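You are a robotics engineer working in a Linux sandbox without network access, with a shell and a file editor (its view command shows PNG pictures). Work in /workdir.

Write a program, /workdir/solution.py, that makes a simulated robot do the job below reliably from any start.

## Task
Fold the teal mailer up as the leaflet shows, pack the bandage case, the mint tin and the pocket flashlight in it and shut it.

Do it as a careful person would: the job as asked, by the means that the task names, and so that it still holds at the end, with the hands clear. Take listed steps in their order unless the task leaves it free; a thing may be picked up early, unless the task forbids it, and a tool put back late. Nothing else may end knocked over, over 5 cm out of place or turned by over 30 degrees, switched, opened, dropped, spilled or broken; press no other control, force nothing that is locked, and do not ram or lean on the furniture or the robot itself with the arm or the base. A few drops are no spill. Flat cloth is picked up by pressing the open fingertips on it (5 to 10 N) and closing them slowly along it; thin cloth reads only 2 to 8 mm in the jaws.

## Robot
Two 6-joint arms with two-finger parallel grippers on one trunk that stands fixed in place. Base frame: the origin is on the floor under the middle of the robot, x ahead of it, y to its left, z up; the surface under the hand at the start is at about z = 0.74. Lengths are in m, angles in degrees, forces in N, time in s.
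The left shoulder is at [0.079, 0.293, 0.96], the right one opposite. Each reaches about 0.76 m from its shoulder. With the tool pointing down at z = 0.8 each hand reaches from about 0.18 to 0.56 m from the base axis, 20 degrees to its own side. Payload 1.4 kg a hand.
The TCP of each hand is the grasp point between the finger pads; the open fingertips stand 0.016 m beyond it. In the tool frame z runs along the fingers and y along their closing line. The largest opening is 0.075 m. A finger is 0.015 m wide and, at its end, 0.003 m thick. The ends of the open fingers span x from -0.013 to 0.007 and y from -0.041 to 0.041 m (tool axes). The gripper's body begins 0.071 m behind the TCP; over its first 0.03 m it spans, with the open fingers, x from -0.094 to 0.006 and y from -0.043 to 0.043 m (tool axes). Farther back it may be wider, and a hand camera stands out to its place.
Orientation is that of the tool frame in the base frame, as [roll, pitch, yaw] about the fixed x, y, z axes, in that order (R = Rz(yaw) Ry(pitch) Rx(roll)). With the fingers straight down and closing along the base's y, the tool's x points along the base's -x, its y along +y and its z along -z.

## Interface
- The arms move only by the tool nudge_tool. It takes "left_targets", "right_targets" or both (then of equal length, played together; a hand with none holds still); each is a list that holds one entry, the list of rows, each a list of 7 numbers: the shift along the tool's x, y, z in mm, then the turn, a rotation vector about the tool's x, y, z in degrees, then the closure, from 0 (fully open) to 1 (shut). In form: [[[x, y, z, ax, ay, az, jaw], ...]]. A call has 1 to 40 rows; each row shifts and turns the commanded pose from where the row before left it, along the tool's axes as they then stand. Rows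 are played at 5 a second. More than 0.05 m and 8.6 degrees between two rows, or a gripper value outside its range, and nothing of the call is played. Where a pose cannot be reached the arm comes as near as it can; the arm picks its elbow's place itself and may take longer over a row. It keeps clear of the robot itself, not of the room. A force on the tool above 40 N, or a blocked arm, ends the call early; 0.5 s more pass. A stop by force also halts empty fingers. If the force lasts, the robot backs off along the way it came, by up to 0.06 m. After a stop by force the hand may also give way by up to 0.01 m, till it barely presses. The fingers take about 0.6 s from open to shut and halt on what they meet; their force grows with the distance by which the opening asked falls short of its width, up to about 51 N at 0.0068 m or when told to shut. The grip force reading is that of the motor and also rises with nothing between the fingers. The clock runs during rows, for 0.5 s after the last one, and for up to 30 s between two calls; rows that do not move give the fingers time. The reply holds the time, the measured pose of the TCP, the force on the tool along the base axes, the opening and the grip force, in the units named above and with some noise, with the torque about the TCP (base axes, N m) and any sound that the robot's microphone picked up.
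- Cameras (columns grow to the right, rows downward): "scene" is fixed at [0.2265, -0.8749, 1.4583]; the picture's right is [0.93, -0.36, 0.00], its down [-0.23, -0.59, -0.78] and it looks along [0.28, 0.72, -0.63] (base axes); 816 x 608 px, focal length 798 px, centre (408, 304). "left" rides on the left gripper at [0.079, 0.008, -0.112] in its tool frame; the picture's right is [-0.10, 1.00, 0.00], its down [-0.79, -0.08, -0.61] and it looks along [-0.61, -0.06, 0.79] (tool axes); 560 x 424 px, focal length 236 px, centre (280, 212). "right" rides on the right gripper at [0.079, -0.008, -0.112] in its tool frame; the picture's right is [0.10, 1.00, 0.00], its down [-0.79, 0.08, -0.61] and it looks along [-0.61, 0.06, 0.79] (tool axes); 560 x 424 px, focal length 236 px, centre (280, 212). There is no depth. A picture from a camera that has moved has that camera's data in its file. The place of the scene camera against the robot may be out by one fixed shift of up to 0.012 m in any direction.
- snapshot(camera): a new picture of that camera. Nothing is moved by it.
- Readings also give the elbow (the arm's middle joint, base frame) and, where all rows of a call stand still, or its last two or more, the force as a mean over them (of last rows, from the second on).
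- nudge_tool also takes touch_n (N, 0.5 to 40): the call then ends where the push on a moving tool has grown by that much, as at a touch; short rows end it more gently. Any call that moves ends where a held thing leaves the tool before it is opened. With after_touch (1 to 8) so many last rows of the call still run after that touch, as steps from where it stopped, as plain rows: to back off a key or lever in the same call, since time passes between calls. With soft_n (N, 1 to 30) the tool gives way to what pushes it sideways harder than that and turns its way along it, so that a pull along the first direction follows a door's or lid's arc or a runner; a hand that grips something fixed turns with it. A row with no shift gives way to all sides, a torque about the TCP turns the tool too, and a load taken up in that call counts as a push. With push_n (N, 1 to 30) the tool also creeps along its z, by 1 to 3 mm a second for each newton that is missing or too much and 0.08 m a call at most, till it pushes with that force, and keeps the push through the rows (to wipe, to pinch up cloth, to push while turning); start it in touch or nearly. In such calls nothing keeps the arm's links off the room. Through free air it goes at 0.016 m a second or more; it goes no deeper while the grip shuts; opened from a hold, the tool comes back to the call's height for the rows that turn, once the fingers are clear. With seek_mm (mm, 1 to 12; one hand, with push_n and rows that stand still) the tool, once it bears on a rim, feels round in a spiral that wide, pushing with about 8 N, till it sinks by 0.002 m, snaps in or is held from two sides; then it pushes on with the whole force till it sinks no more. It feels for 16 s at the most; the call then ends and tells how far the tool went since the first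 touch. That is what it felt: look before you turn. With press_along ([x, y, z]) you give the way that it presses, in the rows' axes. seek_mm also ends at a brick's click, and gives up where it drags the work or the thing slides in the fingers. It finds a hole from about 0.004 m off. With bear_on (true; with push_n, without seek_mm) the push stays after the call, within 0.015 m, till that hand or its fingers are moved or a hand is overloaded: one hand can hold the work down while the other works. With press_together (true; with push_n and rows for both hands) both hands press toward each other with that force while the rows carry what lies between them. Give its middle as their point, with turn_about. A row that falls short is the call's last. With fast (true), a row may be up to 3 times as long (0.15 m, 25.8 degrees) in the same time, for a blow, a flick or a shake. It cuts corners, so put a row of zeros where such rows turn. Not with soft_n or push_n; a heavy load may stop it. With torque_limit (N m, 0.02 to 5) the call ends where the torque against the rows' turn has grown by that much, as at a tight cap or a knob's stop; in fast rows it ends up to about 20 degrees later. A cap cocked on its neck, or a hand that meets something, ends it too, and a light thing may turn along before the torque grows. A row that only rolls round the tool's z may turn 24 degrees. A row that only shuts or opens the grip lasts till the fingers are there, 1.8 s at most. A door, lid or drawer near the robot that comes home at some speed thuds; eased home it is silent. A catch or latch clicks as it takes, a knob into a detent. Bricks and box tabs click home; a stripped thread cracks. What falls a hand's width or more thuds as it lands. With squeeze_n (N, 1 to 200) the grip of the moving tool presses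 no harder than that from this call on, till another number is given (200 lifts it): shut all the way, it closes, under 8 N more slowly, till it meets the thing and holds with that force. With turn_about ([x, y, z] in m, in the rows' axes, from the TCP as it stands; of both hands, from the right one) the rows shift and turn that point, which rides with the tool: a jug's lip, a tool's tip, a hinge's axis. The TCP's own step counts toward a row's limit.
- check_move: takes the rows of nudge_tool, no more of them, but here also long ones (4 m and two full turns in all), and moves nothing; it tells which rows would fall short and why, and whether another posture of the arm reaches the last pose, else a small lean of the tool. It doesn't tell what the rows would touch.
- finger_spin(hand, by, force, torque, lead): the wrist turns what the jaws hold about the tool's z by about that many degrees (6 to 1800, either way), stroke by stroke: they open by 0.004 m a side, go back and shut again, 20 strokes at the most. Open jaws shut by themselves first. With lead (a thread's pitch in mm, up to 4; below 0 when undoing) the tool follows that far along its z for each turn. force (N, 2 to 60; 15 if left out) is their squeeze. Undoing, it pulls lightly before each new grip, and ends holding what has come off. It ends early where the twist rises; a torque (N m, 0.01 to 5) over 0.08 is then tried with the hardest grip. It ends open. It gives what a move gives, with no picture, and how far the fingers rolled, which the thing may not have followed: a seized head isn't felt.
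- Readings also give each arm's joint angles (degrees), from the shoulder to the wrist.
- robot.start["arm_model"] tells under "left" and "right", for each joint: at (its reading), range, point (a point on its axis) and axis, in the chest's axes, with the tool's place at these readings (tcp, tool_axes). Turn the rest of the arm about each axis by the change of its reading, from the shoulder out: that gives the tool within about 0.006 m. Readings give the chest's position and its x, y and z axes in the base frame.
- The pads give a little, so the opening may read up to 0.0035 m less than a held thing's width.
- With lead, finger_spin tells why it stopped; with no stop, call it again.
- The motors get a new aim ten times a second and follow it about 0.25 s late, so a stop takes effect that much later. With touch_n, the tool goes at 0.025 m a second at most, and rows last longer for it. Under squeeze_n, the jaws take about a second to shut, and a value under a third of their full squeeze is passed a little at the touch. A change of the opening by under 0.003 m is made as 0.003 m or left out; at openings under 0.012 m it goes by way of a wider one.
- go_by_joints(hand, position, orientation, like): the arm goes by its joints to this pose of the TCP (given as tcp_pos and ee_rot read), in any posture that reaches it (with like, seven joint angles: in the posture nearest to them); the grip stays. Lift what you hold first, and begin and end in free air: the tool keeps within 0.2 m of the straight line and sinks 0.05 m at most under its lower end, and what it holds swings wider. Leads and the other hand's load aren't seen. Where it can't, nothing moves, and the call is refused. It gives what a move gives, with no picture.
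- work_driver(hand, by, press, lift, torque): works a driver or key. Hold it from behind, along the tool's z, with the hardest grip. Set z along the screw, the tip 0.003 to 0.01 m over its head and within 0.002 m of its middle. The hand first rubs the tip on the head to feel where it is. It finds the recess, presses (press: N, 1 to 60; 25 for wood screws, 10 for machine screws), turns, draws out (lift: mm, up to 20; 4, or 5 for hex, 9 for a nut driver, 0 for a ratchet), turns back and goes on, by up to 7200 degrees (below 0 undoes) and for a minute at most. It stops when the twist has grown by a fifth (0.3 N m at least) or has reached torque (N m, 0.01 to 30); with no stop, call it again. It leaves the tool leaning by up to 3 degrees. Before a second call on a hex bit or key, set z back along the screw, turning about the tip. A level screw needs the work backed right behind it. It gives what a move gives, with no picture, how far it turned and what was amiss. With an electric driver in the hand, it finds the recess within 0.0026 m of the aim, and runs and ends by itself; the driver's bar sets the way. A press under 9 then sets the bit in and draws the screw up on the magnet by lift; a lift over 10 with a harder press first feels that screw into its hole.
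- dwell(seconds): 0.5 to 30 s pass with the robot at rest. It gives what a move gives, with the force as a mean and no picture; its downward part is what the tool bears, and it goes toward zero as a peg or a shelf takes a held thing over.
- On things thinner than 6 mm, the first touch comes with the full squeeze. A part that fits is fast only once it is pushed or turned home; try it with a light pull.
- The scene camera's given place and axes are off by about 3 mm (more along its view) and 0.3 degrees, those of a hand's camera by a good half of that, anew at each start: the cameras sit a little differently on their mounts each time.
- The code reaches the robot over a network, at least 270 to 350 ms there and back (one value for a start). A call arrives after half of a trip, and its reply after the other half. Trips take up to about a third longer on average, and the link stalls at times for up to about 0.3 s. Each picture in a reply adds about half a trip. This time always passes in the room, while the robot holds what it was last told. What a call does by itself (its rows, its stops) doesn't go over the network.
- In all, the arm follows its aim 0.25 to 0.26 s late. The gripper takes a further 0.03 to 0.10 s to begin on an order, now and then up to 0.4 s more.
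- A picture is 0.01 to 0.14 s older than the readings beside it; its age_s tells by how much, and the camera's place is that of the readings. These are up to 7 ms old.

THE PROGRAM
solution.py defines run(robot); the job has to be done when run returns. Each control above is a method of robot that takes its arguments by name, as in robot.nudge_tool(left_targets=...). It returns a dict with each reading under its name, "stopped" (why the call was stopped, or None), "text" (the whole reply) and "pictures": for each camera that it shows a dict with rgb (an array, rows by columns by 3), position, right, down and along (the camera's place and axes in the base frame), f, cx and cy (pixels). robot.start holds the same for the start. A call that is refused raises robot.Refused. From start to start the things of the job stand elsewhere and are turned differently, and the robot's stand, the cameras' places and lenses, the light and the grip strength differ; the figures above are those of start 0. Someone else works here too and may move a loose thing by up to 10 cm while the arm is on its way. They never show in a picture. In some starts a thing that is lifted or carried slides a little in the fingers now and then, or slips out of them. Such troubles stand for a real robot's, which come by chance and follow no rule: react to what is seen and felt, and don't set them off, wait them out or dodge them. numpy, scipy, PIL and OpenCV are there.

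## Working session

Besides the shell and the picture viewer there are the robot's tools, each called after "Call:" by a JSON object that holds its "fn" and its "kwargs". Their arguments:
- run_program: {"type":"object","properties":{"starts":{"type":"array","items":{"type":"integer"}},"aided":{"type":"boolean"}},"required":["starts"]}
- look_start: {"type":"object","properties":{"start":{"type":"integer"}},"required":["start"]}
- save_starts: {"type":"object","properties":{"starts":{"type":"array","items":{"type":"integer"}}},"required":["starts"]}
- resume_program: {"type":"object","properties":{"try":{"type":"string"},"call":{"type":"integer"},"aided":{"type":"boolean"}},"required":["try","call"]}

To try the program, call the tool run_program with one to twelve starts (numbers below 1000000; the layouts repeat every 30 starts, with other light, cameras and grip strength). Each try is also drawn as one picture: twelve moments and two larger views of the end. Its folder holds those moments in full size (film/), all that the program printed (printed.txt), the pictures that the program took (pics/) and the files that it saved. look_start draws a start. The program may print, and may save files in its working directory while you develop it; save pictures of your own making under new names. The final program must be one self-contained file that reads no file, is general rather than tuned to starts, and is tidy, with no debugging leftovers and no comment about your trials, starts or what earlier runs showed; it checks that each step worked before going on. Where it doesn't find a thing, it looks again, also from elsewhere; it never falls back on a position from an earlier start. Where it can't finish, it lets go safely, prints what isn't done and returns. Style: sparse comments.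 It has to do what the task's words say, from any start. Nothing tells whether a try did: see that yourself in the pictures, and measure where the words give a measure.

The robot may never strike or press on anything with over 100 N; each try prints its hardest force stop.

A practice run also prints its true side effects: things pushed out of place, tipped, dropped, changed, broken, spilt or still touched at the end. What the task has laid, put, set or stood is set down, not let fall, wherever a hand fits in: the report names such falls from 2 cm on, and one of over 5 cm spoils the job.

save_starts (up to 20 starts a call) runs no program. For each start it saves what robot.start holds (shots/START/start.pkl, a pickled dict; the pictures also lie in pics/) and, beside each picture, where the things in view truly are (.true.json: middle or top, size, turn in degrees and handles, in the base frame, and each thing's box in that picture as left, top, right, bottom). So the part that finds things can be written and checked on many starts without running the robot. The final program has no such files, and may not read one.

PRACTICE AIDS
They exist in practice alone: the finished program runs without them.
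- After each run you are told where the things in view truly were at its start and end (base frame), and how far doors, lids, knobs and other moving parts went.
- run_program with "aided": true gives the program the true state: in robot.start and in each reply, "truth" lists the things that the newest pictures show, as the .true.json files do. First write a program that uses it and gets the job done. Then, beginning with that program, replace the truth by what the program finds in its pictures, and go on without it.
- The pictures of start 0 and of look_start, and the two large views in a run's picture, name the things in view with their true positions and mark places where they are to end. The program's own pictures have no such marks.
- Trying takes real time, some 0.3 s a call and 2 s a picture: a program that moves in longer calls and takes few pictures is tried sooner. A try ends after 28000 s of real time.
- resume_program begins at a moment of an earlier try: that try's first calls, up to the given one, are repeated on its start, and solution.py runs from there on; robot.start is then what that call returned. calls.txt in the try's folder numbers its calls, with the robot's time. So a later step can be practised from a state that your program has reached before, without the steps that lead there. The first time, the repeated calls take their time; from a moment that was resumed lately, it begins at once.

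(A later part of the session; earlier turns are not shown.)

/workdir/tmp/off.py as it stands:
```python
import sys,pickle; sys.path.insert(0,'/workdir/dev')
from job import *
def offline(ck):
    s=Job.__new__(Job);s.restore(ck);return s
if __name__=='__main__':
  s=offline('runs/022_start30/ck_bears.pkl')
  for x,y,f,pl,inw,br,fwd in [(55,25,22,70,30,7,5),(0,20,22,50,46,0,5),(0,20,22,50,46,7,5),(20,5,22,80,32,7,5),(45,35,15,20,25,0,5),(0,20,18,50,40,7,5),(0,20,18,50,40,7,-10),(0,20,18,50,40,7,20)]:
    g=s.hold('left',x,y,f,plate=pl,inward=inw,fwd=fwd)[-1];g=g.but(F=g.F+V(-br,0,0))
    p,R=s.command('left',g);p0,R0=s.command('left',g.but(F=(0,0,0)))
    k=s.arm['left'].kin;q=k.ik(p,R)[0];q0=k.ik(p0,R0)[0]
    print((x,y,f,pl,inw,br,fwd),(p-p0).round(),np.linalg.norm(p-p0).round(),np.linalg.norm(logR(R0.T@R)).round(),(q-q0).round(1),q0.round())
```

```bash
cd /workdir && cat dev/lib0.py dev/vis.py dev/core.py
```

```text
import numpy as np, pickle, json
from scipy.spatial.transform import Rotation as Rot
def rv(v): return Rot.from_rotvec(np.radians(v)).as_matrix()
def logR(R): return np.degrees(Rot.from_matrix(R).as_rotvec())
def Rx(a): return rv([a,0,0])
def Ry(a): return rv([0,a,0])
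def Rz(a): return rv([0,0,a])
def V(*a): return np.array(a,float)
DOWN=np.diag([-1.,1,-1])
def frame(z,y):
    z=z/np.linalg.norm(z); y=y-z*(y@z); y=y/np.linalg.norm(y); return np.stack([np.cross(y,z),y,z],1)
def tip(p,R,j=1,side=0): return (p-R@V(0,side*(1-j)*37.5,16),R,j)
class Kin:
    def __init__(s,m,chest=V(0,0,960)):
        k=[0,1,3,4,5,6]
        s.at=np.array(m['at'])[k]; s.ax=np.array(m['axis'])[k]; s.ax/=np.linalg.norm(s.ax,axis=1)[:,None]
        s.pt=np.array(m['point'])[k]*1000+chest; s.lim=np.array(m['range'])[k]
        s.p0=np.array(m['tcp'])*1000+chest
        s.R0=Rot.from_matrix(np.array(m['tool_axes']).T).as_matrix()
    def fk(s,q,full=False):
        R=np.eye(3);t=np.zeros(3);A=[];P=[]
        for a,p,d in zip(s.ax,s.pt,np.radians(q-s.at)):
            A.append(R@a);P.append(R@p+t)
            K=np.array([[0,-a[2],a[1]],[a[2],0,-a[0]],[-a[1],a[0],0]])
            Q=np.eye(3)+np.sin(d)*K+(1-np.cos(d))*K@K
            t=t+R@(p-Q@p);R=R@Q
        p=R@s.p0+t
        if full: return p,R@s.R0,np.array(A),np.array(P)
        return p,R@s.R0
    def jac(s,q):
        p,R,A,P=s.fk(q,True)
        return p,R,np.vstack([np.cross(A,p-P).T*np.pi/180,A.T])
    def ik(s,p,R,q=None,n=40,clip=True):
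        q=(s.at if q is None else q).copy()
        W=np.array([1,1,1,3,3,3.])
        for i in range(n):
            pp,RR,J=s.jac(q)
            e=np.r_[p-pp,logR(R@RR.T)]*W
            if np.abs(e).max()<.02: break
            J=J*W[:,None]
            d=np.linalg.solve(J.T@J+.02*np.eye(6),J.T@e)
            q=q+d*min(1,20/np.abs(d).max())
            if clip: q=np.clip(q,s.lim[:,0],s.lim[:,1])
        return q,np.linalg.norm(e)
class Bot:
    def __init__(s,robot,state=None):
        s.r=robot; s.last=robot.start; s.f=open('log.txt','a'); s.rec=[]
        s.model=robot.start.get('arm_model') or pickle.load(open('/workdir/shots/0/start.pkl','rb'))['arm_model']
        s.kin={h:Kin(s.model[h]) for h in('left','right')}
        s.cmd={h:[*s.pose(h),1-s.last[h+'_opening']/.075] for h in('left','right')}
        s.T={}; s.take(robot.start)
    def log(s,*a):
        print(*[np.round(x,1).tolist() if isinstance(x,np.ndarray) else round(float(x),2) if isinstance(x,float) else x for x in a],file=s.f,flush=True)
    def take(s,r):
        if 'left_tcp_pos' in r: s.last=r
        for k,v in r.items():
            if k not in('stopped','text','time_s','truth','pictures','arm_model','taken') and not k.startswith(('left_','right_','chest')) and 'joints allow' not in k: s.log('EXTRA',k,str(v)[:250])
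        s.fresh={t['name'].replace('teal mailer ',''):t for t in r.get('truth') or []}
        s.T.update(s.fresh)
        return r
    def pose(s,h): return np.array(s.last[h+'_tcp_pos'])*1000,Rot.from_euler('xyz',s.last[h+'_ee_rot'],degrees=True).as_matrix()
    def q(s,h): return np.array(s.last[h+'_joint angles'])[[0,1,3,4,5,6]]
    def force(s,h): return np.array(s.last.get(h+'_mean force',s.last[h+'_contact_force']))
    def move(s,left=None,right=None,step=25,ang=8,hold=0,**kw):
        """left/right: list of (p,R,jaw) waypoints (None keeps)"""
        P={h:w for h,w in(('left',left),('right',right)) if w}
        n=max(len(w) for w in P.values())
        cur={h:list(s.cmd[h]) for h in P}; rows={h:[] for h in P}; tr={h:[] for h in P}
        for i in range(n):
            tg={}
            for h,w in P.items():
                t=list(w[min(i,len(w)-1)])+[None]*3
                tg[h]=[cur[h][k] if t[k] is None else t[k] for k in range(3)]
            m=max(max(1,int(np.ceil(max(np.linalg.norm(tg[h][0]-cur[h][0])/step,np.linalg.norm(logR(cur[h][1].T@tg[h][1]))/ang)-1e-6))) for h in P)
            for h in P:
                p0,R0,j0=cur[h];p1,R1,j1=tg[h];w=logR(R0.T@R1);pp,RR=p0,R0
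                for k in range(1,m+1):
                    p=p0+(p1-p0)*k/m;R=R0@rv(w*k/m)
                    j=float(np.clip(j0+(j1-j0)*k/m,0,1))
                    rows[h].append([*map(float,RR.T@(p-pp)),*map(float,w/m),j]);pp,RR=p,R
                    tr[h].append([p,R,j])
                cur[h]=tg[h]
        for h in P:
            rows[h]+=[[0.]*6+[rows[h][-1][6]]]*hold; tr[h]+=[tr[h][-1]]*hold
        N=len(next(iter(rows.values())))
        for a in range(0,N,40):
            r=s.take(s.r.nudge_tool(**{h+'_targets':[rows[h][a:a+40]] for h in P},**kw))
            if r['stopped']:
                s.log('STOP',r['stopped'][:200])
                for h in P:
                    p,R=s.pose(h)
                    pts=[s.cmd[h]]+tr[h][a:a+40];best=None
                    for u,v in zip(pts,pts[1:]):
                        d=v[0]-u[0];t=np.clip((p-u[0])@d/max(d@d,1e-9),0,1);c=u[0]+t*d
                        e=np.linalg.norm(c-p)
                        if best is None or e<best[0]: best=(e,[c,u[1]@rv(logR(u[1].T@v[1])*t),v[2]])
                    s.cmd[h]=best[1]
                break
            for h in P: s.cmd[h]=list(tr[h][min(a+40,N)-1])
            short=[h for h in P if any(k.startswith(h+' hand out of reach') for k in r)]
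            for h in short: s.cmd[h][:2]=s.pose(h)
            if short: break
        s.rec.append({h:(s.cmd[h],s.pose(h),s.q(h),s.force(h)) for h in P})
        return r
    def settle(s,h,p,R=None,tol=1.2,n=4):
        for i in range(n):
            pp,RR=s.pose(h);e=p-pp
            if np.linalg.norm(e)<tol: break
            s.move(**{h:[(s.cmd[h][0]+e,None if R is None else rv(logR(R@RR.T)*.7)@s.cmd[h][1])]})
    def snap(s,c): return s.take(s.r.snapshot(camera=c))['pictures'][c]
    def box(s):
        m=s.T['teal mailer']; return np.array(m['centre'])*1000*V(1,1,0)+V(0,0,740),Rz(m['yaw'])
    def ang(s):
        ab=lambda n:''.join(w[0] for w in n.split()).upper()
        m=s.T['teal mailer']
        return f"box{m['centre']} y{m['yaw']} t{m['tilt']} "+' '.join(f"{ab(n)}={t['now']:.0f}" for n,t in sorted(s.fresh.items()) if 'now' in t and abs(t['now'])>.5)
    def save(s): pickle.dump(s.rec,open('rec.pkl','wb'))
import numpy as np, cv2
from lib0 import *
from scipy.ndimage import map_coordinates
T=2.5
def _arc(cx,cy,r,a0,a1,n=5): return [(cx+r*np.cos(a),cy+r*np.sin(a)) for a in np.radians(np.linspace(a0,a1,n))]
def _model():
    M={'base':(None,None,None,[(-103.2,-61.5),(103.2,-61.5),(103.2,61.5),(-103.2,61.5)]),
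       'front':('base',(0,-61.5),(0,-1),[(-99.8,-61.5),(-99.8,-132)]+_arc(0,-132,10,180,0,7)+[(99.8,-132),(99.8,-61.5)]),
       'back':('base',(0,61.5),(0,1),[(-99.8,61.5),(99.8,61.5),(99.8,132.6),(-99.8,132.6)]),
       'lid':('back',(0,132.6),(0,1),[(-92.2,132.6),(92.2,132.6),(92.2,252),(-92.2,252)]),
       'tuck':('lid',(0,252),(0,1),[(-88,252),(88,252)]+_arc(68,296,20,0,90)+_arc(-68,296,20,90,180))}
    for s,n in((1,'R'),(-1,'L')):
        def add(k,par,x,pts,my=1):
            pts=[(s*a,my*b) for a,b in pts]
            M[k+n]=(par if par in M and par+n not in M else par+n,(s*x,0),(s,0),pts if s*my>0 else pts[::-1])
        ear=[(99.8,64.5),(158,64.5),(158,115),(137,129),(99.8,129)]
        add('fear','front',99.8,ear,-1);add('bear','back',99.8,ear)
        add('outer','base',103.2,[(103.2,-61.5),(174.3,-61.5),(174.3,61.5),(103.2,61.5)])
        add('top','outer',174.3,[(174.3,-61.5),(181.1,-61.5),(181.1,61.5),(174.3,61.5)])
        add('inner','top',181.1,[(181.1,-58.5),(251,-56),(251,56),(181.1,58.5)])
        add('wing','lid',92.2,[(92.2+w,132.6+a) for a,w in((3,0),(4,10),(12,27),(30,46),(53,62),(90,63),(111,0))])
    return M
MODEL=_model()
def frames(ang):
    F={}
    for k,(par,h,o,_) in MODEL.items():
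        if par is None: F[k]=(np.eye(3),np.zeros(3));continue
        R,t=F[par];a=ang.get(k,0)
        if a:
            Q=rv(V(o[1],-o[0],0)*a);c=V(*h,T/2);F[k]=(R@Q,t+R@(c-Q@c))
        else: F[k]=(R,t)
    return F
def _samples():
    S={}
    for k,m in MODEL.items():
        P=np.array(m[3],float);pts=[];tan=[]
        for a,b in zip(P,np.roll(P,-1,0)):
            L=np.linalg.norm(b-a);n=max(1,int(round(L/6)))
            for u in (np.arange(n)+.5)/n: pts.append(a+(b-a)*u);tan.append((b-a)/L)
        S[k]=(np.array(pts),np.array(tan))
    return S
SAMP=_samples()
class Cam:
    def __init__(s,pic):
        s.rgb=np.asarray(pic['rgb']);s.f=pic['f'];s.c=V(pic['cx'],pic['cy'])-.5
        s.p=np.array(pic['position'])*1000
        s.R=Rot.from_matrix(np.stack([pic['right'],pic['down'],pic['along']],1)).as_matrix()
        im=s.rgb.astype(np.float32);r,g,b=im[...,0],im[...,1],im[...,2]
        s.lum=im.mean(2)
        s.teal=(np.minimum(g,b*1.12)-r)/(g+b+20)*2
        s.chroma=(g+b)/2-r
        s.h,s.w=s.lum.shape
def project(c,R,p,X):
    Y=(X-p)@R;z=np.maximum(Y[...,2:],1e-3)
    return Y[...,:2]/z*c.f+c.c,Y[...,2]
def clip(Y,z0=15):
    out=[]
    for a,b in zip(Y,np.roll(Y,-1,0)):
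        if a[2]>=z0: out.append(a)
        if (a[2]>=z0)!=(b[2]>=z0): out.append(a+(b-a)*(z0-a[2])/(b[2]-a[2]))
    return np.array(out)
def outline(c,R,p,ang):
    """R,p: camera in box frame. -> panel names, flat points, image points, image normals"""
    F=frames(ang);mask=np.zeros((c.h*2,c.w*2),np.uint8);out=[]
    for k,m in MODEL.items():
        Q,t=F[k];z=T if (p-t)@Q[:,2]>T/2 else 0
        P=np.c_[np.array(m[3]),np.full(len(m[3]),z)]@Q.T+t
        Y=clip((P-p)@R)
        if len(Y)<3: continue
        uv=(Y[:,:2]/Y[:,2:]*c.f+c.c)*2+.5
        cv2.fillPoly(mask,[np.round(uv*8).astype(np.int32)],1,shift=3)
        pts,tan=SAMP[k];X=np.c_[pts,np.full(len(pts),z)];W=X@Q.T+t
        u,d=project(c,R,p,W);u2,_=project(c,R,p,W+np.c_[tan,0*tan[:,0]]@Q.T)
        e=u2-u;e/=np.linalg.norm(e,axis=1)[:,None]+1e-9
        n=np.c_[-e[:,1],e[:,0]]*(1 if z else -1)
        ok=(d>25)&(u[:,0]>3)&(u[:,0]<c.w-4)&(u[:,1]>3)&(u[:,1]<c.h-4)
        out.append((np.array([k]*ok.sum(),dtype='U8'),X[ok],u[ok],n[ok]))
    K,X,U,N=[np.concatenate(a) for a in zip(*out)]
    def at(v): 
        v=np.round(v*2+.5).astype(int);return mask[np.clip(v[:,1],0,c.h*2-1),np.clip(v[:,0],0,c.w*2-1)]
    ok=(at(U+1.5*N)==0)&(at(U+3*N)==0)
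    return K[ok],X[ok],U[ok],N[ok],mask[::2,::2]
def search(c,U,N,r):
    s=np.arange(-r-3,r+3.01,.5 if r<8 else 1);ds=s[1]-s[0]
    Q=U[:,None]+s[None,:,None]*N[:,None];co=[Q[...,1],Q[...,0]]
    te,ch,lu=[map_coordinates(a,co,order=1,mode='nearest') for a in(c.teal,c.chroma,c.lum)]
    k=int(3/ds);j=int(1/ds)
    g=ch[:,k-j:len(s)-k-j]-ch[:,k+j:len(s)-k+j]
    ok=(te[:,:-2*k]>.25)&(te[:,2*k:]<.17)&(lu[:,2*k:]>.65*lu[:,:-2*k])&(g>8)
    ok[:,1:]&=g[:,1:]>=g[:,:-1];ok[:,:-1]&=g[:,:-1]>=g[:,1:];ok[:,[0,-1]]=False
    ss=s[k:-k];cost=np.where(ok,np.abs(ss),1e9);i=cost.argmin(1);a=np.arange(len(U));good=ok[a,i]
    i=np.clip(i,1,len(ss)-2);y0,y1,y2=g[a,i-1],g[a,i],g[a,i+1]
    return ss[i]+ds*np.clip(.5*(y0-y2)/np.minimum(y0-2*y1+y2,-1e-6),-1,1),good
def place(K,X,ang):
    F=frames(ang);W=np.empty_like(X)
    for k in set(K): m=K==k;W[m]=X[m]@F[k][0].T+F[k][1]
    return W
def fit(views,x0,sig,radii=(30,20,12,8,5,3,3)):
    """views(x) -> [(cam,R,p,ang)] with the camera in the box frame"""
    x0=np.array(x0,float);x=x0.copy();sig=np.array(sig,float)
    for r in radii:
        obs=[]
        for c,R,p,ang in views(x):
            K,X,U,N,_=outline(c,R,p,ang)
            d,g=search(c,U,N,r) if len(U) else (np.zeros(0),np.zeros(0,bool))
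            obs.append((K[g],X[g],U[g]+d[g,None]*N[g],N[g],len(g)))
        def res(x): return np.concatenate([((project(c,R,p,place(K,X,ang))[0]-U)*N).sum(1) for (c,R,p,ang),(K,X,U,N,_) in zip(views(x),obs)])
        e=res(x);J=np.stack([(res(x+np.eye(len(x))[i]*.02)-e)/.02 for i in range(len(x))],1);dx=np.zeros(len(x))
        for sc in (r/2,r/4,r/5):
            w=1/(1+((e+J@dx)/sc)**2)**2/max(1,r/3)**2
            H=J.T@(J*w[:,None])+np.diag(1/sig**2)
            dx=-np.linalg.solve(H,J.T@(w*e)+(x-x0)/sig**2)
        x+=dx
    return x,np.linalg.inv(H),e+J@dx,obs
def draw(c,R,p,ang,sc=2):
    im=cv2.resize(c.rgb,None,fx=sc,fy=sc,interpolation=cv2.INTER_CUBIC)
    K,X,U,N,_=outline(c,R,p,ang)
    for u in U: cv2.circle(im,tuple(np.round(((u+.5)*sc-.5)*8).astype(int).tolist()),8,(255,0,0),-1,cv2.LINE_AA,3)
    return im
def truebox(Tr):
    m=Tr['teal mailer'];o=np.array(m['centre'])*1000*V(1,1,0)+V(0,0,740);a=m['yaw']
    if 'left inner wall' in Tr and 'right inner wall' in Tr:
        d=np.array(Tr['right inner wall']['centre'])-Tr['left inner wall']['centre'];a=np.degrees(np.arctan2(d[1],d[0]))
    return o,a
import re, pickle
import numpy as np, cv2
from scipy.ndimage import map_coordinates
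from scipy.spatial.transform import Rotation as Rot
from lib0 import rv,logR,Rx,Ry,Rz,V,Kin
from vis import MODEL,T,Cam,project,outline,search,place,frames,draw,truebox
HANDS=('left','right');SIDE={'left':-1,'right':1};OTHER={'left':'right','right':'left'}
TABLE=740.
STIFF=np.radians([80,80,80,10,10,10.])*1000
FRICTION=V(.28,.65,.55,.35,.42,.38)
UP=V(0,0,1)
def unit(v): return np.asarray(v,float)/np.linalg.norm(v)
def sind(a): return np.sin(np.radians(a))
def cosd(a): return np.cos(np.radians(a))
HINGES=[k for k in MODEL if k!='base']
IX={'left':slice(0,6),'right':slice(6,12),'box':slice(12,15),'scene':slice(15,21),'mleft':slice(21,24),'mright':slice(24,27)}
IX.update({k:27+i for i,k in enumerate(HINGES)})
NX=27+len(HINGES)
class Goal:
    """true pose of the TCP, jaw closure, force put on the work, and the tool point that puts it"""
    def __init__(s,p,R,jaw,F=(0,0,0),pt=(0,0,16)): s.p=np.array(p,float);s.R=R;s.jaw=jaw;s.F=np.array(F,float);s.pt=np.array(pt,float)
    def tip(s): return s.p+s.R@s.pt
    def to(s,o,u):
        R=s.R@rv(logR(s.R.T@o.R)*u);pt=s.pt+(o.pt-s.pt)*u
        return Goal(s.tip()+(o.tip()-s.tip())*u-R@pt,R,s.jaw+(o.jaw-s.jaw)*u,s.F+(o.F-s.F)*u,pt)
    def but(s,d=(0,0,0),jaw=None,F=None): return Goal(s.p+d,s.R,s.jaw if jaw is None else jaw,s.F if F is None else F,s.pt)
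class Arm: pass
class Short(Exception): pass
class Bot:
    def __init__(s,robot):
        s.r=robot;s.last=robot.start;s.calls=0;s.f=open('log.txt','a');s.T={};s.fresh={};s.npic=0
        s.take(robot.start);s.calls=0
        if 'arm_model' not in robot.start: return
        s.x=np.zeros(NX);sig=np.full(NX,.5)
        for h in HANDS: sig[IX[h]]=(1,1.5,2,2.5,1.5,2);sig[IX['m'+h]]=1.5
        sig[IX['box']]=(20,20,8);sig[IX['scene']]=(8,8,8,.3,.3,.3)
        s.P=np.diag(sig**2);s.arm={}
        for h in HANDS:
            a=s.arm[h]=Arm();a.kin=Kin(robot.start['arm_model'][h]);s.resync(h,1-s.last[h+'_opening']/.075)
    def log(s,*a): print(*[np.round(x,1).tolist() if isinstance(x,np.ndarray) else round(float(x),2) if isinstance(x,float) else x for x in a],file=s.f,flush=True)
    def take(s,r):
        s.calls+=1
        if 'left_tcp_pos' in r: s.last=r
        for k,v in r.items():
            if 'left_tcp_pos' in r and k not in('stopped','text','time_s','truth','pictures','arm_model','taken','stops so far') and not k.startswith(('left_','right_','chest')) and 'joints allow' not in k: s.log('EXTRA',k,str(v)[:200])
        s.fresh={t['name'].replace('teal mailer ',''):t for t in r.get('truth') or []};s.T.update(s.fresh)
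        return r
    def reading(s,h): return np.array(s.last[h+'_tcp_pos'])*1000,Rot.from_euler('xyz',s.last[h+'_ee_rot'],degrees=True).as_matrix()
    def q(s,h): return s.arm[h].kin.ik(*s.reading(h),np.array(s.last[h+'_joint angles'])[[0,1,3,4,5,6]],clip=False)[0]
    def true(s,h): return s.arm[h].kin.fk(s.q(h)+s.x[IX[h]])
    def force(s,h): return np.array(s.last.get(h+'_mean force',s.last[h+'_contact_force']))
    def opening(s,h): return s.last[h+'_opening']*1000
    def box(s,x=None):
        b=(s.x if x is None else x)[IX['box']];return V(b[0],b[1],TABLE),Rz(b[2])
    def angles(s,x=None): return {k:(s.x if x is None else x)[IX[k]] for k in HINGES}
    def resync(s,h,jaw):
        a=s.arm[h];a.cmd=s.reading(h);a.q=s.q(h);a.fr=np.zeros(6);a.trim=np.zeros(6);a.goal=Goal(*s.true(h),jaw)
    def doubt(s,k,sig,val=None):
        i=np.atleast_1d(np.arange(NX)[IX[k]])
        if val is not None: s.x[i]=val;s.P[i,:]=0;s.P[:,i]=0
        s.P[i,i]+=np.asarray(sig,float)**2
    def tipat(s,h):
        o,B=s.box();p,R=s.true(h);return B.T@(p+R@s.arm[h].goal.pt-o)
    def at(s,h,point,along=(0,0,-1),plate=(0,1,0),jaw=1,finger=None,F=(0,0,0),side=None,depth=16):
        """goal in the box's frame, given for the right side and mirrored for the left"""
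        o,B=s.box();M=B*V(SIDE[h] if side is None else side,1,1)
        z=unit(M@along);x=-M@plate;x=unit(x-z*(x@z));R=np.stack([x,np.cross(z,x),z],1)
        pt=V(0,0 if finger is None else np.sign((M@finger)@R[:,1])*(1-jaw)*37.5,depth)
        return Goal(o+M@point-R@pt,R,jaw,M@F,pt)
    def move(s,ways,step=30,turn=7,hold=0,**kw):
        n=max(map(len,ways.values()));path={h:[] for h in ways};cur={h:s.arm[h].goal for h in ways}
        for i in range(n):
            nxt={h:w[min(i,len(w)-1)] for h,w in ways.items()}
            m=max(max(np.linalg.norm(nxt[h].p-cur[h].p)/step,np.linalg.norm(logR(cur[h].R.T@nxt[h].R))/turn,np.linalg.norm(nxt[h].F-cur[h].F)/4,abs(nxt[h].jaw-cur[h].jaw)*3) for h in ways)
            m=max(1,int(np.ceil(m-1e-6)))
            for h in ways: path[h]+=[cur[h].to(nxt[h],k/m) for k in range(1,m+1)]
            cur=nxt
        plan={}
        for h in ways:
            a=s.arm[h];q,fr,trim=a.q,a.fr,a.trim;plan[h]=[(a.cmd,q,fr,trim,a.goal)]
            for g in path[h]:
                qt,e=a.kin.ik(g.p,g.R,q+s.x[IX[h]],clip=False);qn=qt-s.x[IX[h]]
                fr=np.clip(fr+(qn-q)/.25,-1,1);trim=trim*np.exp(-np.abs(qn-q).max()/15);q=qn
                J=a.kin.jac(qt)[2];tau=J[:3].T@g.F*180/np.pi+J[3:].T@np.cross(g.R@g.pt,g.F)
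                qc=q+tau/STIFF+fr*FRICTION+trim
                lim=np.clip(qc,a.kin.lim[:,0]+1,a.kin.lim[:,1]-1)
                if e>3 or np.abs(lim-qc).max()>.01: s.log('LIMIT',h,e,qc,g.tip())
                plan[h].append((a.kin.fk(lim),q,fr,trim,g))
        rows={h:[] for h in ways};state={h:[] for h in ways}
        for i in range(1,len(plan[h])):
            m=max(max(np.linalg.norm(P[i][0][0]-P[i-1][0][0])/48,np.linalg.norm(logR(P[i-1][0][1].T@P[i][0][1]))/8.4) for P in plan.values());m=max(1,int(np.ceil(m)))
            for h,P in plan.items():
                (p0,R0),(p1,R1)=P[i-1][0],P[i][0];w=logR(R0.T@R1)/m;R=R0
                for k in range(1,m+1):
                    rows[h].append([*map(float,R.T@(p1-p0)/m),*map(float,w),float(np.clip(P[i][4].jaw,0,1))]);R=R@rv(w)
                    state[h].append(((p0+(p1-p0)*k/m,R),)+P[i][1:])
        for h in ways: rows[h]+=[[0.]*6+rows[h][-1][6:]]*hold;state[h]+=state[h][-1:]*hold
        for i in range(0,len(rows[h]),40):
            r=s.take(s.r.nudge_tool(**{h+'_targets':[rows[h][i:i+40]] for h in ways},**kw))
            short={h:int(re.search(r'row (\d+)',str(v)).group(1)) for h in ways for k,v in r.items() if k.startswith(h+' hand out of reach')}
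            last=i+min(short.values(),default=len(rows[h][i:i+40]))-1
            for h in ways:
                a=s.arm[h];q0=a.q;a.cmd,a.q,a.fr,a.trim,a.goal=state[h][last]
                if r['stopped'] or h in short: s.resync(h,a.goal.jaw)
                s.doubt(h,.05+.25*np.minimum(np.abs(a.q-q0)/10,1))
            if r['stopped'] or short: s.log('STOP',r['stopped']);return False
        return True
    def settle(s,*hands,tol=1.,n=2):
        for i in range(n):
            todo={}
            for h in hands:
                a=s.arm[h];p,R=s.true(h);g=a.goal
                if np.linalg.norm(p+R@g.pt-g.tip())>tol:
                    e=a.q-s.q(h);s.log('  settle',p+R@g.pt-g.tip())
                    a.trim=a.trim+np.clip(e,-1,1)*.7;a.fr=np.clip(a.fr+e/1.2,-1,1);todo[h]=[g]
            if not todo: break
            s.move(todo)
    def view(s,name):
        pic=s.take(s.r.snapshot(camera=name))['pictures'][name];return s.camera(name,pic)
    def camera(s,name,pic):
        c=Cam(pic);c.name=name
        if name in HANDS:
            c.q=s.q(name);p,R=s.arm[name].kin.fk(c.q);c.p=R.T@(c.p-p);c.R=R.T@c.R
        return c
    def campose(s,c,x=None):
        x=s.x if x is None else x
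        if c.name=='scene': e=x[IX['scene']];return rv(e[3:])@c.R,c.p+e[:3]
        p,R=s.arm[c.name].kin.fk(c.q+x[IX[c.name]]);return R@c.R,p+R@(c.p+x[IX['m'+c.name]])
    def inbox(s,c,x=None):
        R,p=s.campose(c,x);o,B=s.box(x);return B.T@R,B.T@(p-o)
    def look(s,*names,radii=(16,10,6,4,3,3),tag=None):
        cams=[s.view(n) if isinstance(n,str) else n for n in names];x=s.x.copy();H0=np.linalg.inv(s.P)
        for r in radii:
            E=[];Js=[];stat=[]
            for c in cams:
                K,X,U,N,_=outline(c,*s.inbox(c,x),s.angles(x))
                if not len(U): continue
                d,g=search(c,U,N,r);K,X,U,N=K[g],X[g],(U+d[:,None]*N)[g],N[g];stat.append((int(g.sum()),len(g)))
                def res(x): return ((project(c,*s.inbox(c,x),place(K,X,s.angles(x)))[0]-U)*N).sum(1)
                e=res(x);J=np.zeros((len(e),NX))
                for k in ['box',c.name]+['m'+c.name]*(c.name in HANDS)+HINGES:
                    for i in np.atleast_1d(np.arange(NX)[IX[k]]): y=x.copy();y[i]+=.02;J[:,i]=(res(y)-e)/.02
                E.append(e);Js.append(J)
            e=np.concatenate(E);J=np.vstack(Js);dx=np.zeros(NX)
            for sc in (r/2,r/4,r/5):
                w=1/(1+((e+J@dx)/sc)**2)**2/max(1.2,r/2.5)**2
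                H=J.T@(J*w[:,None])+H0;dx=-np.linalg.solve(H,J.T@(w*e)+H0@(x-s.x))
            x+=dx
        s.x=x;s.P=np.linalg.inv(H)
        if tag:
            s.npic+=1;cv2.imwrite(f'v{s.calls:03d}_{tag}.png',np.hstack([cv2.resize(draw(c,*s.inbox(c),s.angles(),1),None,fx=424/c.h,fy=424/c.h) for c in cams])[...,::-1])
            s.log('look',tag,stat,'med',float(np.median(abs(e+J@dx))),'box',s.x[IX['box']],' '.join(f'{k}={v:.0f}' for k,v in s.angles().items() if abs(v)>1.5))
        return cams
    def ang(s):
        ab=lambda n:''.join(w[0] for w in n.split()).upper()
        m=s.T.get('teal mailer')
        return f"| T{m['centre']} y{m['yaw']} t{m['tilt']} "+' '.join(f"{ab(n)}={t['now']:.0f}" for n,t in sorted(s.fresh.items()) if 'now' in t and abs(t['now'])>.5) if m else ''
    def check(s,name):
        d={k:v for k,v in s.__dict__.items() if k not in('r','f','last')}
        pickle.dump(d,open(f'ck_{name}.pkl','wb'));s.log('CHECKPOINT',name,s.calls)
    def restore(s,path): s.__dict__.update(pickle.load(open(path,'rb')))
    def command(s,h,g):
        a=s.arm[h];qt,e=a.kin.ik(g.p,g.R,a.q+s.x[IX[h]],clip=False)
        J=a.kin.jac(qt)[2];tau=J[:3].T@g.F*180/np.pi+J[3:].T@np.cross(g.R@g.pt,g.F)
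        return a.kin.fk(qt-s.x[IX[h]]+tau/STIFF)
    def probe(s,ways):
        kw={}
        for h,w in ways.items():
            p0,R0=s.arm[h].cmd;rows=[]
            for g in w:
                p,R=s.command(h,g);rows.append([*map(float,R0.T@(p-p0)),*map(float,logR(R0.T@R)),float(g.jaw)]);p0,R0=p,R
            kw[h+'_targets']=[rows]
        r=s.take(s.r.check_move(**kw));return r['text']
```

```bash
cd /workdir && cat dev/job.py; cat tmp/geo.py; cat tmp/lg
```

```text
from core import *
def lean(fwd=0,inward=0):
    """finger direction: tipped away from the robot and toward the box's middle"""
    return unit([-np.tan(np.radians(inward)),np.tan(np.radians(fwd)),-1])
def turned(a): return V(-sind(a),cosd(a),0)
def ray(a): return V(cosd(a),sind(a))
DOWN=np.diag([-1.,1,-1])
class Job(Bot):
    held={}
    def park(s,*hands):
        w={}
        for h in hands:
            g=s.arm[h].goal
            w[h]=[g.but(UP*max(0,TABLE+130-g.p[2]),F=(0,0,0)),Goal(V(330,230*-SIDE[h],920),Rz(20*SIDE[h])@DOWN,0)]
        s.move(w,step=45)
    def drag(s,target):
        for i in range(3):
            b=s.x[IX['box']].copy();d=target-b
            if np.abs(d[:2]).max()<8 and abs(d[2])<3: return
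            def P(h,z,F=(0,0,0)): return s.at(h,(140,0,z),lean(0,10),turned(20),F=F)
            s.move({h:[P(h,80),P(h,20)] for h in HANDS},step=45)
            s.move({h:[P(h,T),P(h,T,-5*UP)] for h in HANDS},step=10)
            w={h:[] for h in HANDS}
            for u in np.linspace(0,1,6):
                s.x[IX['box']]=b+d*u
                for h in HANDS: w[h].append(P(h,T,-5*UP))
            for h in HANDS:
                v=np.gradient([g.tip() for g in w[h]],axis=0)
                w[h]=[g.but(F=g.F+3.3*e/(np.linalg.norm(e)+.5)) for g,e in zip(w[h],v)]
            s.move(w,step=15,turn=4);s.log([s.tipat(h).round(1).tolist() for h in HANDS],[s.force(h).tolist() for h in HANDS])
            s.move({h:[P(h,T),P(h,20),P(h,70)] for h in HANDS},step=20)
            s.doubt('box',(8,8,3));s.look(*HANDS,radii=(30,20,12,8,5,3,3),tag='drag');s.log(s.ang())
    def hold(s,h,x,y,force=18,plate=20,fwd=5,inward=25):
        k=dict(along=lean(fwd,inward),plate=turned(plate))
        s.held={**s.held,h:s.at(h,(x,y,T),F=(0,0,-force),**k)}
        return [s.at(h,(x,y,90),**k),s.at(h,(x,y,T+10),**k),s.at(h,(x,y,T),**k),s.held[h]]
    def release(s,h,up=90):
        g=s.arm[h].goal.but(F=(0,0,0));s.held={k:v for k,v in s.held.items() if k!=h};return [g,g.but(UP*up)]
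    def work(s,h,way,brace=.5,**kw):
        """one hand works while the other, pressing the card down, takes up its sideways push"""
        g=OTHER[h];held=s.held[g];hw=[];ww=[]
        for w in way:
            F=w.F*V(1,1,0);f=np.linalg.norm(F);line=unit((held.tip()-w.tip())*V(1,1,0))
            if F@line>.75*f>0: F=F+.7*(line*f*f/(F@line)-F)
            ww.append(w.but(F=F+w.F*UP));hw.append(held.but(F=held.F*UP-F*brace))
        return s.move({h:ww,g:hw},**kw)
    def flap(s,h,hinge,out,plate,skew):
        """finger poses in the plane square to a crease, and a reading of where the finger is in it"""
        hinge,out=V(*hinge,0),V(*out,0)
        def P(r,z,F=(0,0),t=.22,jaw=0,u=0): return s.at(h,hinge+out*r+UP*z,unit(-UP-out*t+V(*skew)),turned(plate+u),jaw,out,out*F[0]+UP*F[1])
        def where(t=''):
            d=s.tipat(h)*V(SIDE[h],1,1)-hinge;r,a=np.hypot(d@out,d[2]),np.degrees(np.arctan2(d[2],d@out));s.log('  ',t,'r,a',V(r,a),s.ang());return r,a
        return P,where
    def lift(s,h,hinge,out,L,plate,skew=(0,0,0),stiff=1.2,name='',top=65,ease=((15,50),(1,.45))):
        P,where=s.flap(h,hinge,out,plate,skew);push=4.5+1.3*stiff
        def A(a): return P(*(ray(a)*(L-2)-V(0,1)),-ray(a)*push*np.interp(a,*ease)+ray(a+90)*(stiff+.5)*min(a/12,1))
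        s.move({h:[P(L+8,80)]},step=45)
        for attempt in range(4):
            s.move({h:[P(L+6,12)]});s.look('scene',h,tag=name)
            s.move({h:[P(L+4,4)]});s.settle(h)
            s.work(h,[P(L+3,0),P(L+3,0,(0,-5)),P(L+3,0,(0,-5)),P(L,0,(-push,-5))],step=4,hold=2)
            r,a=where('push')
            if r>L-14:
                s.work(h,[P(L,0,(-push,-2))]+[A(a) for a in (0,2,4,6,9,12,16,21,27,34,42,50,58,66,74,82,90) if a<=top+1],step=50,hold=1);r,a=where('lift')
            ok=r>L-14 and a>top/2
            s.work(h,[s.arm[h].goal.but(F=(0,0,0)),P(L*cosd(a*.45)+10,L*sind(a*.45)+12) if ok else P(L+12,12)]+[P(L*cosd(a*.45)+10,L+70)]*(top>70));s.doubt('box',(3,3,1.5))
            if ok: return True
    def sweep(s,h,hinge,out,L,plate,skew=(0,0,0),stiff=1.2,top=180,swing=0):
        P,where=s.flap(h,hinge,out,plate,skew);r=L-19
        def E(u): return P((L-14)*(1-u),6+(r-6)*u,V(.1*u-1.6,(1-u)*.7*(u>0))*stiff,.45,.45)
        def A(a,f=1): return P(*(ray(a)*r+V(0,(a-90)/90*2*T)),ray(a+90)*f*stiff*(1.1+a/250),.45-.3*(a-90)/90,.45,swing*min(1,(a-90)/45))
        s.move({h:[P(L+10,L*.6,t=.45,jaw=.45),P(L+8,6,t=.45,jaw=.45)]})
        steps=np.linspace(90,top,6)[1:]
        s.work(h,[E(u) for u in (0,.25,.5,.75,1)]+[A(a) for a in steps]+[A(180,1+2.2/stiff)]*(top==180),step=15,hold=2);where('flat')
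        s.work(h,[A(a,(a-90)/120) for a in steps[-2::-1]]+[P(*ray(top*.5)*r,t=.45,jaw=.45),P(r*cosd(top*.5)+20,L+25,t=.45,jaw=.45)],step=25);s.doubt('box',(3,3,1.5));where('free')
    def front(s):
        s.move({'left':s.hold('left',0,37,20,plate=55,inward=36,fwd=-12)})
        k=('right',(35,-61.5),(0,-1),70.5,90,(-.3,0,0),3.5)
        s.lift(*k,name='front');s.sweep(*k,top=145,swing=25);s.doubt('front',6,76)
        s.move({'left':s.release('left')})
    def back_ear(s,h):
        g=OTHER[h];n='bear'+h[0].upper()
        s.move({g:s.hold(g,45,35,15)})
        k=(h,(99.8,92),(1,0),58.2,0,(0,.15,0))
        s.lift(*k,name=n);s.sweep(*k);s.doubt(n,5,92)
        s.move({g:s.release(g)})
    def front_ear(s,h):
        g=OTHER[h];n='fear'+h[0].upper()
        s.move({g:s.hold(g,45,10,12,plate=20,inward=28)})
        def P(b,v=50,jaw=1):
            a=s.x[IX['front']];up,inn=V(0,-cosd(a),sind(a)),V(0,sind(a),cosd(a));e=V(1,0,0)*cosd(b)+inn*sind(b)
            return s.at(h,V(99.8,-61.5,T/2)+up*v+e*37,-up,e if b>10 else V(1,0,0)*cosd(10)+inn*sind(10),jaw)
        s.move({h:[P(0,130,.55),P(0,90,.55)]},step=45);s.look('scene',h,tag=n)
        s.move({h:[P(0,85,.55),P(0,50,.55),P(0)]},hold=2);s.log('  pinched',s.tipat(h),s.opening(h),s.last[h+'_gripper_force'],s.ang())
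        s.move({h:[P(b) for b in range(8,177,8)]},turn=8.2,hold=1);s.log('  swept',s.tipat(h),s.opening(h),s.ang())
        s.move({h:[P(b) for b in range(160,87,-8)]+[P(88,jaw=.7),P(88,110,.7)]},turn=8.2);s.doubt(n,5,90);s.doubt('front',3);s.log('  free',s.ang())
        s.move({g:s.release(g)})
    def eargrip(s,h,B,lag,ear,jaw=1,out=0,F=(0,0,0)):
        """the fingers on both faces of a back ear, with the wall at B and the tool's tilt lag degrees behind it"""
        v,n=V(0,cosd(B),sind(B)),V(0,-sind(B),cosd(B));u=V(1,0,0)*cosd(ear)+n*sind(ear);d=u*cosd(lag)+v*sind(lag)
        return s.at(h,V(99.8,61.5,T/2)+v*np.interp(lag,(0,50),(34,37))+u*np.interp(lag,(0,50),(27,35))+d*out,-d,v,jaw,F=F)
    def take_ear(s,h,lag):
        n='bear'+h[0].upper()
        def E(jaw,out=0): return s.eargrip(h,s.x[IX['back']],lag,s.x[IX[n]],jaw,out)
        g=s.eargrip(h,s.x[IX['back']],lag-6,s.x[IX[n]],.42,65)
        s.move({h:[g.but(V(-20,0,50)),g]},step=40);s.look('scene',h,tag=n)
        s.move({h:[E(.42,35),E(.42)]});s.settle(h)
        s.move({h:[E(1)]},hold=3,squeeze_n=200);s.log('  pinch',s.true(h)[0]-s.arm[h].goal.p,s.opening(h),s.last[h+'_gripper_force'],s.ang())
        return s.x[IX[n]]
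    def leave_ear(s,h):
        g=s.arm[h].goal.but(F=(0,0,0))
        s.move({h:[g,g.but(jaw=.55),g.but(jaw=.55),g.but(-60*g.R[:,2],.55)]});s.doubt('bear'+h[0].upper(),2);s.log('  left',s.ang())
    def swing(s,h,lag,top,ear0,ear1):
        B=np.linspace(s.x[IX['back']],top,7)
        s.move({h:[s.eargrip(h,b,lag,e,F=(0,0,-3)) for b,e in zip(B,np.interp(range(7),(0,3),(ear0,ear1)))]},hold=1,turn=5);s.log('  swung',s.ang())
        p,R=s.true(h);s.x[IX['box']][:2]+=(p+16*R[:,2]-s.arm[h].goal.tip())[:2];s.doubt('box',(3,3,2));s.doubt('back',3,top);s.doubt('bear'+h[0].upper(),3,ear1)
    def back(s):
        e=s.take_ear('left',-7);s.swing('left',-7,50,e,76)
        e=s.take_ear('right',45);s.leave_ear('left');s.swing('right',45,94,e,e)
        e=s.take_ear('left',50);s.leave_ear('right')
        s.held={'left':s.arm['left'].goal.but(F=-9*UP)}
        s.move({'left':[s.held['left']]});s.doubt('box',(5,5,3));s.log('  held',s.ang())
    def strip(s,h):
        g=OTHER[h];n=h[0].upper()
        s.move({g:s.hold(g,10,5,15)})
        s.lift(h,(177,5),(1,0),74,0,(0,.2,0),1.9,name='strip'+n,top=82)
        s.doubt('top'+n,12,25);s.doubt('inner'+n,8,15)
        s.move({g:s.release(g)});s.park(*HANDS)
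    def close(s,h,debug=False):
        n=h[0].upper();H,C=V(103.2,T/2),V(100,72.5)
        def I(p,tilt,gap,F=(0,0),t=33): return s.at(h,(p[0],-8,p[1]),(-sind(tilt)*cosd(t),sind(t),-cosd(tilt)*cosd(t)),(0,1,0),1-gap/75,(-1,0,0),(F[0],0,F[1]))
        def edge(a,bend): return H+74*ray(a)+74*ray(a+bend)
        s.move({h:[s.arm[h].goal.but(UP*50),I((200,150),20,10),I(edge(0,30)+(25,60),20,10)]},step=40);s.look('scene',h,tag='close')
        a0,bend=s.x[IX['outer'+n]],s.x[IX['top'+n]]+s.x[IX['inner'+n]]
        s.move({h:[I(edge(a0,bend)+(16,10),25,10),I(edge(a0,bend)+(6,-20),25,10)]},step=20);s.log('  behind',s.tipat(h),s.ang())
        w=[]
        for u in np.linspace(0,1,10):
            a=a0+(90-a0)*u;f=a+bend+(70-bend)*min(1,4*u)
            w.append(I(H+74*ray(a)+np.interp(u,(0,.25,.7,1),(64,50,42,50))*ray(f)-ray(f+90)*np.interp(u,(0,.25),(12,3.5)),25-5*u,10+45*u,ray(f+70)*min(8*u,1.8)))
        for f in (170,182,195,210,225,240,255):
            p=C+ray(f)*np.interp(f,(180,240),(53,46))-ray(f+90)*(1.25+2.5*max(0,sind(f)));tilt=np.interp(f,(190,250),(20,0))
            w.append(I(p,tilt,min(75,(107-p[0])/cosd(tilt)),ray(f+90)*2.7*V(f<185,f<245)))
        for u in ([x] for x in w) if debug else [w]:
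            s.work(h,u,step=12,hold=1);s.log('  in',s.tipat(h),s.opening(h),s.ang())
        s.move({h:[I((100,27),0,0)]},hold=3,squeeze_n=35);s.log('  pinch',s.tipat(h),s.opening(h),s.last[h+'_gripper_force'],s.ang(),s.last.get('sound'))
        g=I((86,27),0,28);s.move({h:[g,g,g.but(-90*g.R[:,2])]});s.log('  free',s.ang())
        for k in('outer','top','inner'): s.doubt(k+n,2,90)
import sys; sys.path.insert(0,'/workdir/dev'); sys.path.insert(0,'/workdir/tmp')
from job import *
from off import offline
from scipy.spatial import cKDTree
def boxpts(x,y,z,d=5):
    g=np.stack(np.meshgrid(*[np.linspace(a,b,max(2,int((b-a)/d)+1)) for a,b in(x,y,z)],indexing='ij'),-1)
    m=np.ones(g.shape[:3],bool);m[1:-1,1:-1,1:-1]=False;return g[m]
def capsule(a,b,r,d=7):
    L=np.linalg.norm(b-a);e=(b-a)/max(L,1e-6);u=unit(np.cross(e,[.3,.5,.81]));v=np.cross(e,u)
    return np.array([a+e*t+r*(u*np.cos(p)+v*np.sin(p)) for t in np.linspace(0,L,int(L/d)+2) for p in np.linspace(0,6.28,int(6.28*r/d),endpoint=False)])
def parts(jaw):
    F=[]
    for z in np.arange(16,-66,-2.5):
        x0=np.interp(-z,[-16,-6,8,30,52],[-4,-13,-25,-50,-94]);t=np.interp(-z,[-16,10,60],[2.5,6,24])
        for x in np.linspace(x0,6,int((6-x0)/3)+2): F+=[(x,(1-jaw)*37.5,z),(x,(1-jaw)*37.5+t,z)]
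    F=np.array(F)
    return {'f+':F,'f-':F*[1,-1,1],'body':np.vstack([boxpts((-94,6),(-43,43),(-95,-71)),capsule(V(-45,0,-95),V(-45,0,-200),30),boxpts((-115,-15),(-30,30),(-205,-150),8)]),
      'cam':np.vstack([boxpts((76,100),(-18,18),(-133,-109)),capsule(V(-15,0,-121),V(80,0,-121),5,4)])}
def hand(s,h,g,arm=True):
    D={k:v@g.R.T+g.p for k,v in parts(g.jaw).items()}
    q,e=s.arm[h].kin.ik(g.p,g.R,s.arm[h].q+s.x[IX[h]],clip=False);P=s.arm[h].kin.fk(q,True)[3];lim=s.arm[h].kin.lim
    D['arm']=np.vstack([capsule(P[2],P[3],35,10),capsule(P[3],P[4],35,10)])
    return D,q,e,min((q-lim[:,0]).min(),(lim[:,1]-q).min())
def card(s,ang):
    o,B=s.box();F=frames(ang);out={}
    for k,m in MODEL.items():
        P=np.array(m[3],np.float32);lo,hi=P.min(0),P.max(0)
        G=np.stack(np.meshgrid(*[np.linspace(a,b,int((b-a)/3)+2) for a,b in zip(lo,hi)]),-1).reshape(-1,2)
        G=G[[cv2.pointPolygonTest(P,tuple(map(float,p)),True)>=-.01 for p in G]]
        out[k]=(np.c_[G,np.full(len(G),T/2)]@F[k][0].T+F[k][1])@B.T+o
    return out
def near(A,Bs,lim):
    r=[]
    for kb,b in Bs.items():
        t=cKDTree(b)
        for ka,a in A.items():
            d=t.query(a,distance_upper_bound=lim)[0].min()
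            if d<lim: r.append((d,f'{ka}/{kb} {d:.0f}'))
    return ', '.join(x for _,x in sorted(r))
def report(s,goals,ang=None,lim=15,name='',skip=()):
    H={};t=name
    for h,g in goals.items():
        H[h],q,e,m=hand(s,h,g);A=np.vstack(list(H[h].values()));B=np.vstack([H[h][k] for k in('body','cam','arm')])
        t+=f' | {h[0]} m{m:.0f}'+(f' UNREACH{e:.0f}' if e>1 else '')+f' x{A[A[:,2]<910][:,0].min():.0f} z{B[:,2].min()-TABLE:.0f}'
        if ang is not None: t+=' '+near(H[h],{k:v for k,v in card(s,ang).items() if k not in skip},lim)
    if len(H)>1: t+=' | hands '+near(H['left'],H['right'],30)
    print(t);return H
def picture(s,H,ang,path='tmp/a.png'):
    o,B=s.box();ims=[]
    for ax in((0,1,2),(0,2,1),(1,2,0)):
        im=np.full((420,480,3),255,np.uint8);pts=[];col=[]
        for k,v in card(s,ang).items(): pts.append(v);col+=[(160,150+hash(k)%80,40)]*len(v)
        for h,D in H.items():
            for k,v in D.items(): pts.append(v);col+=[((200,60,60) if h=='left' else (60,60,200)) if k!='arm' else (170,170,170)]*len(v)
        P=(np.vstack(pts)-o)@B
        for i in np.argsort(P[:,ax[2]]*(-1 if ax[2]==1 else 1)): cv2.circle(im,(int(240+P[i,ax[0]]*.85),int((240 if ax[1]==1 else 400)-P[i,ax[1]]*.85)),1,col[i],-1)
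        ims.append(im)
    cv2.imwrite(path,np.hstack(ims))
#!/bin/bash
d=$(ls -d /workdir/runs/*|tail -1); cat $d/log.txt | cut -c1-250 | sed 's/LBE=9[45] //;s/LFE=8[89] //;s/RBE=9[45] //;s/RFE=8[789] //;s/, 0.74[12]\]/]/;s/ t0 / /' | sed "$1"
```

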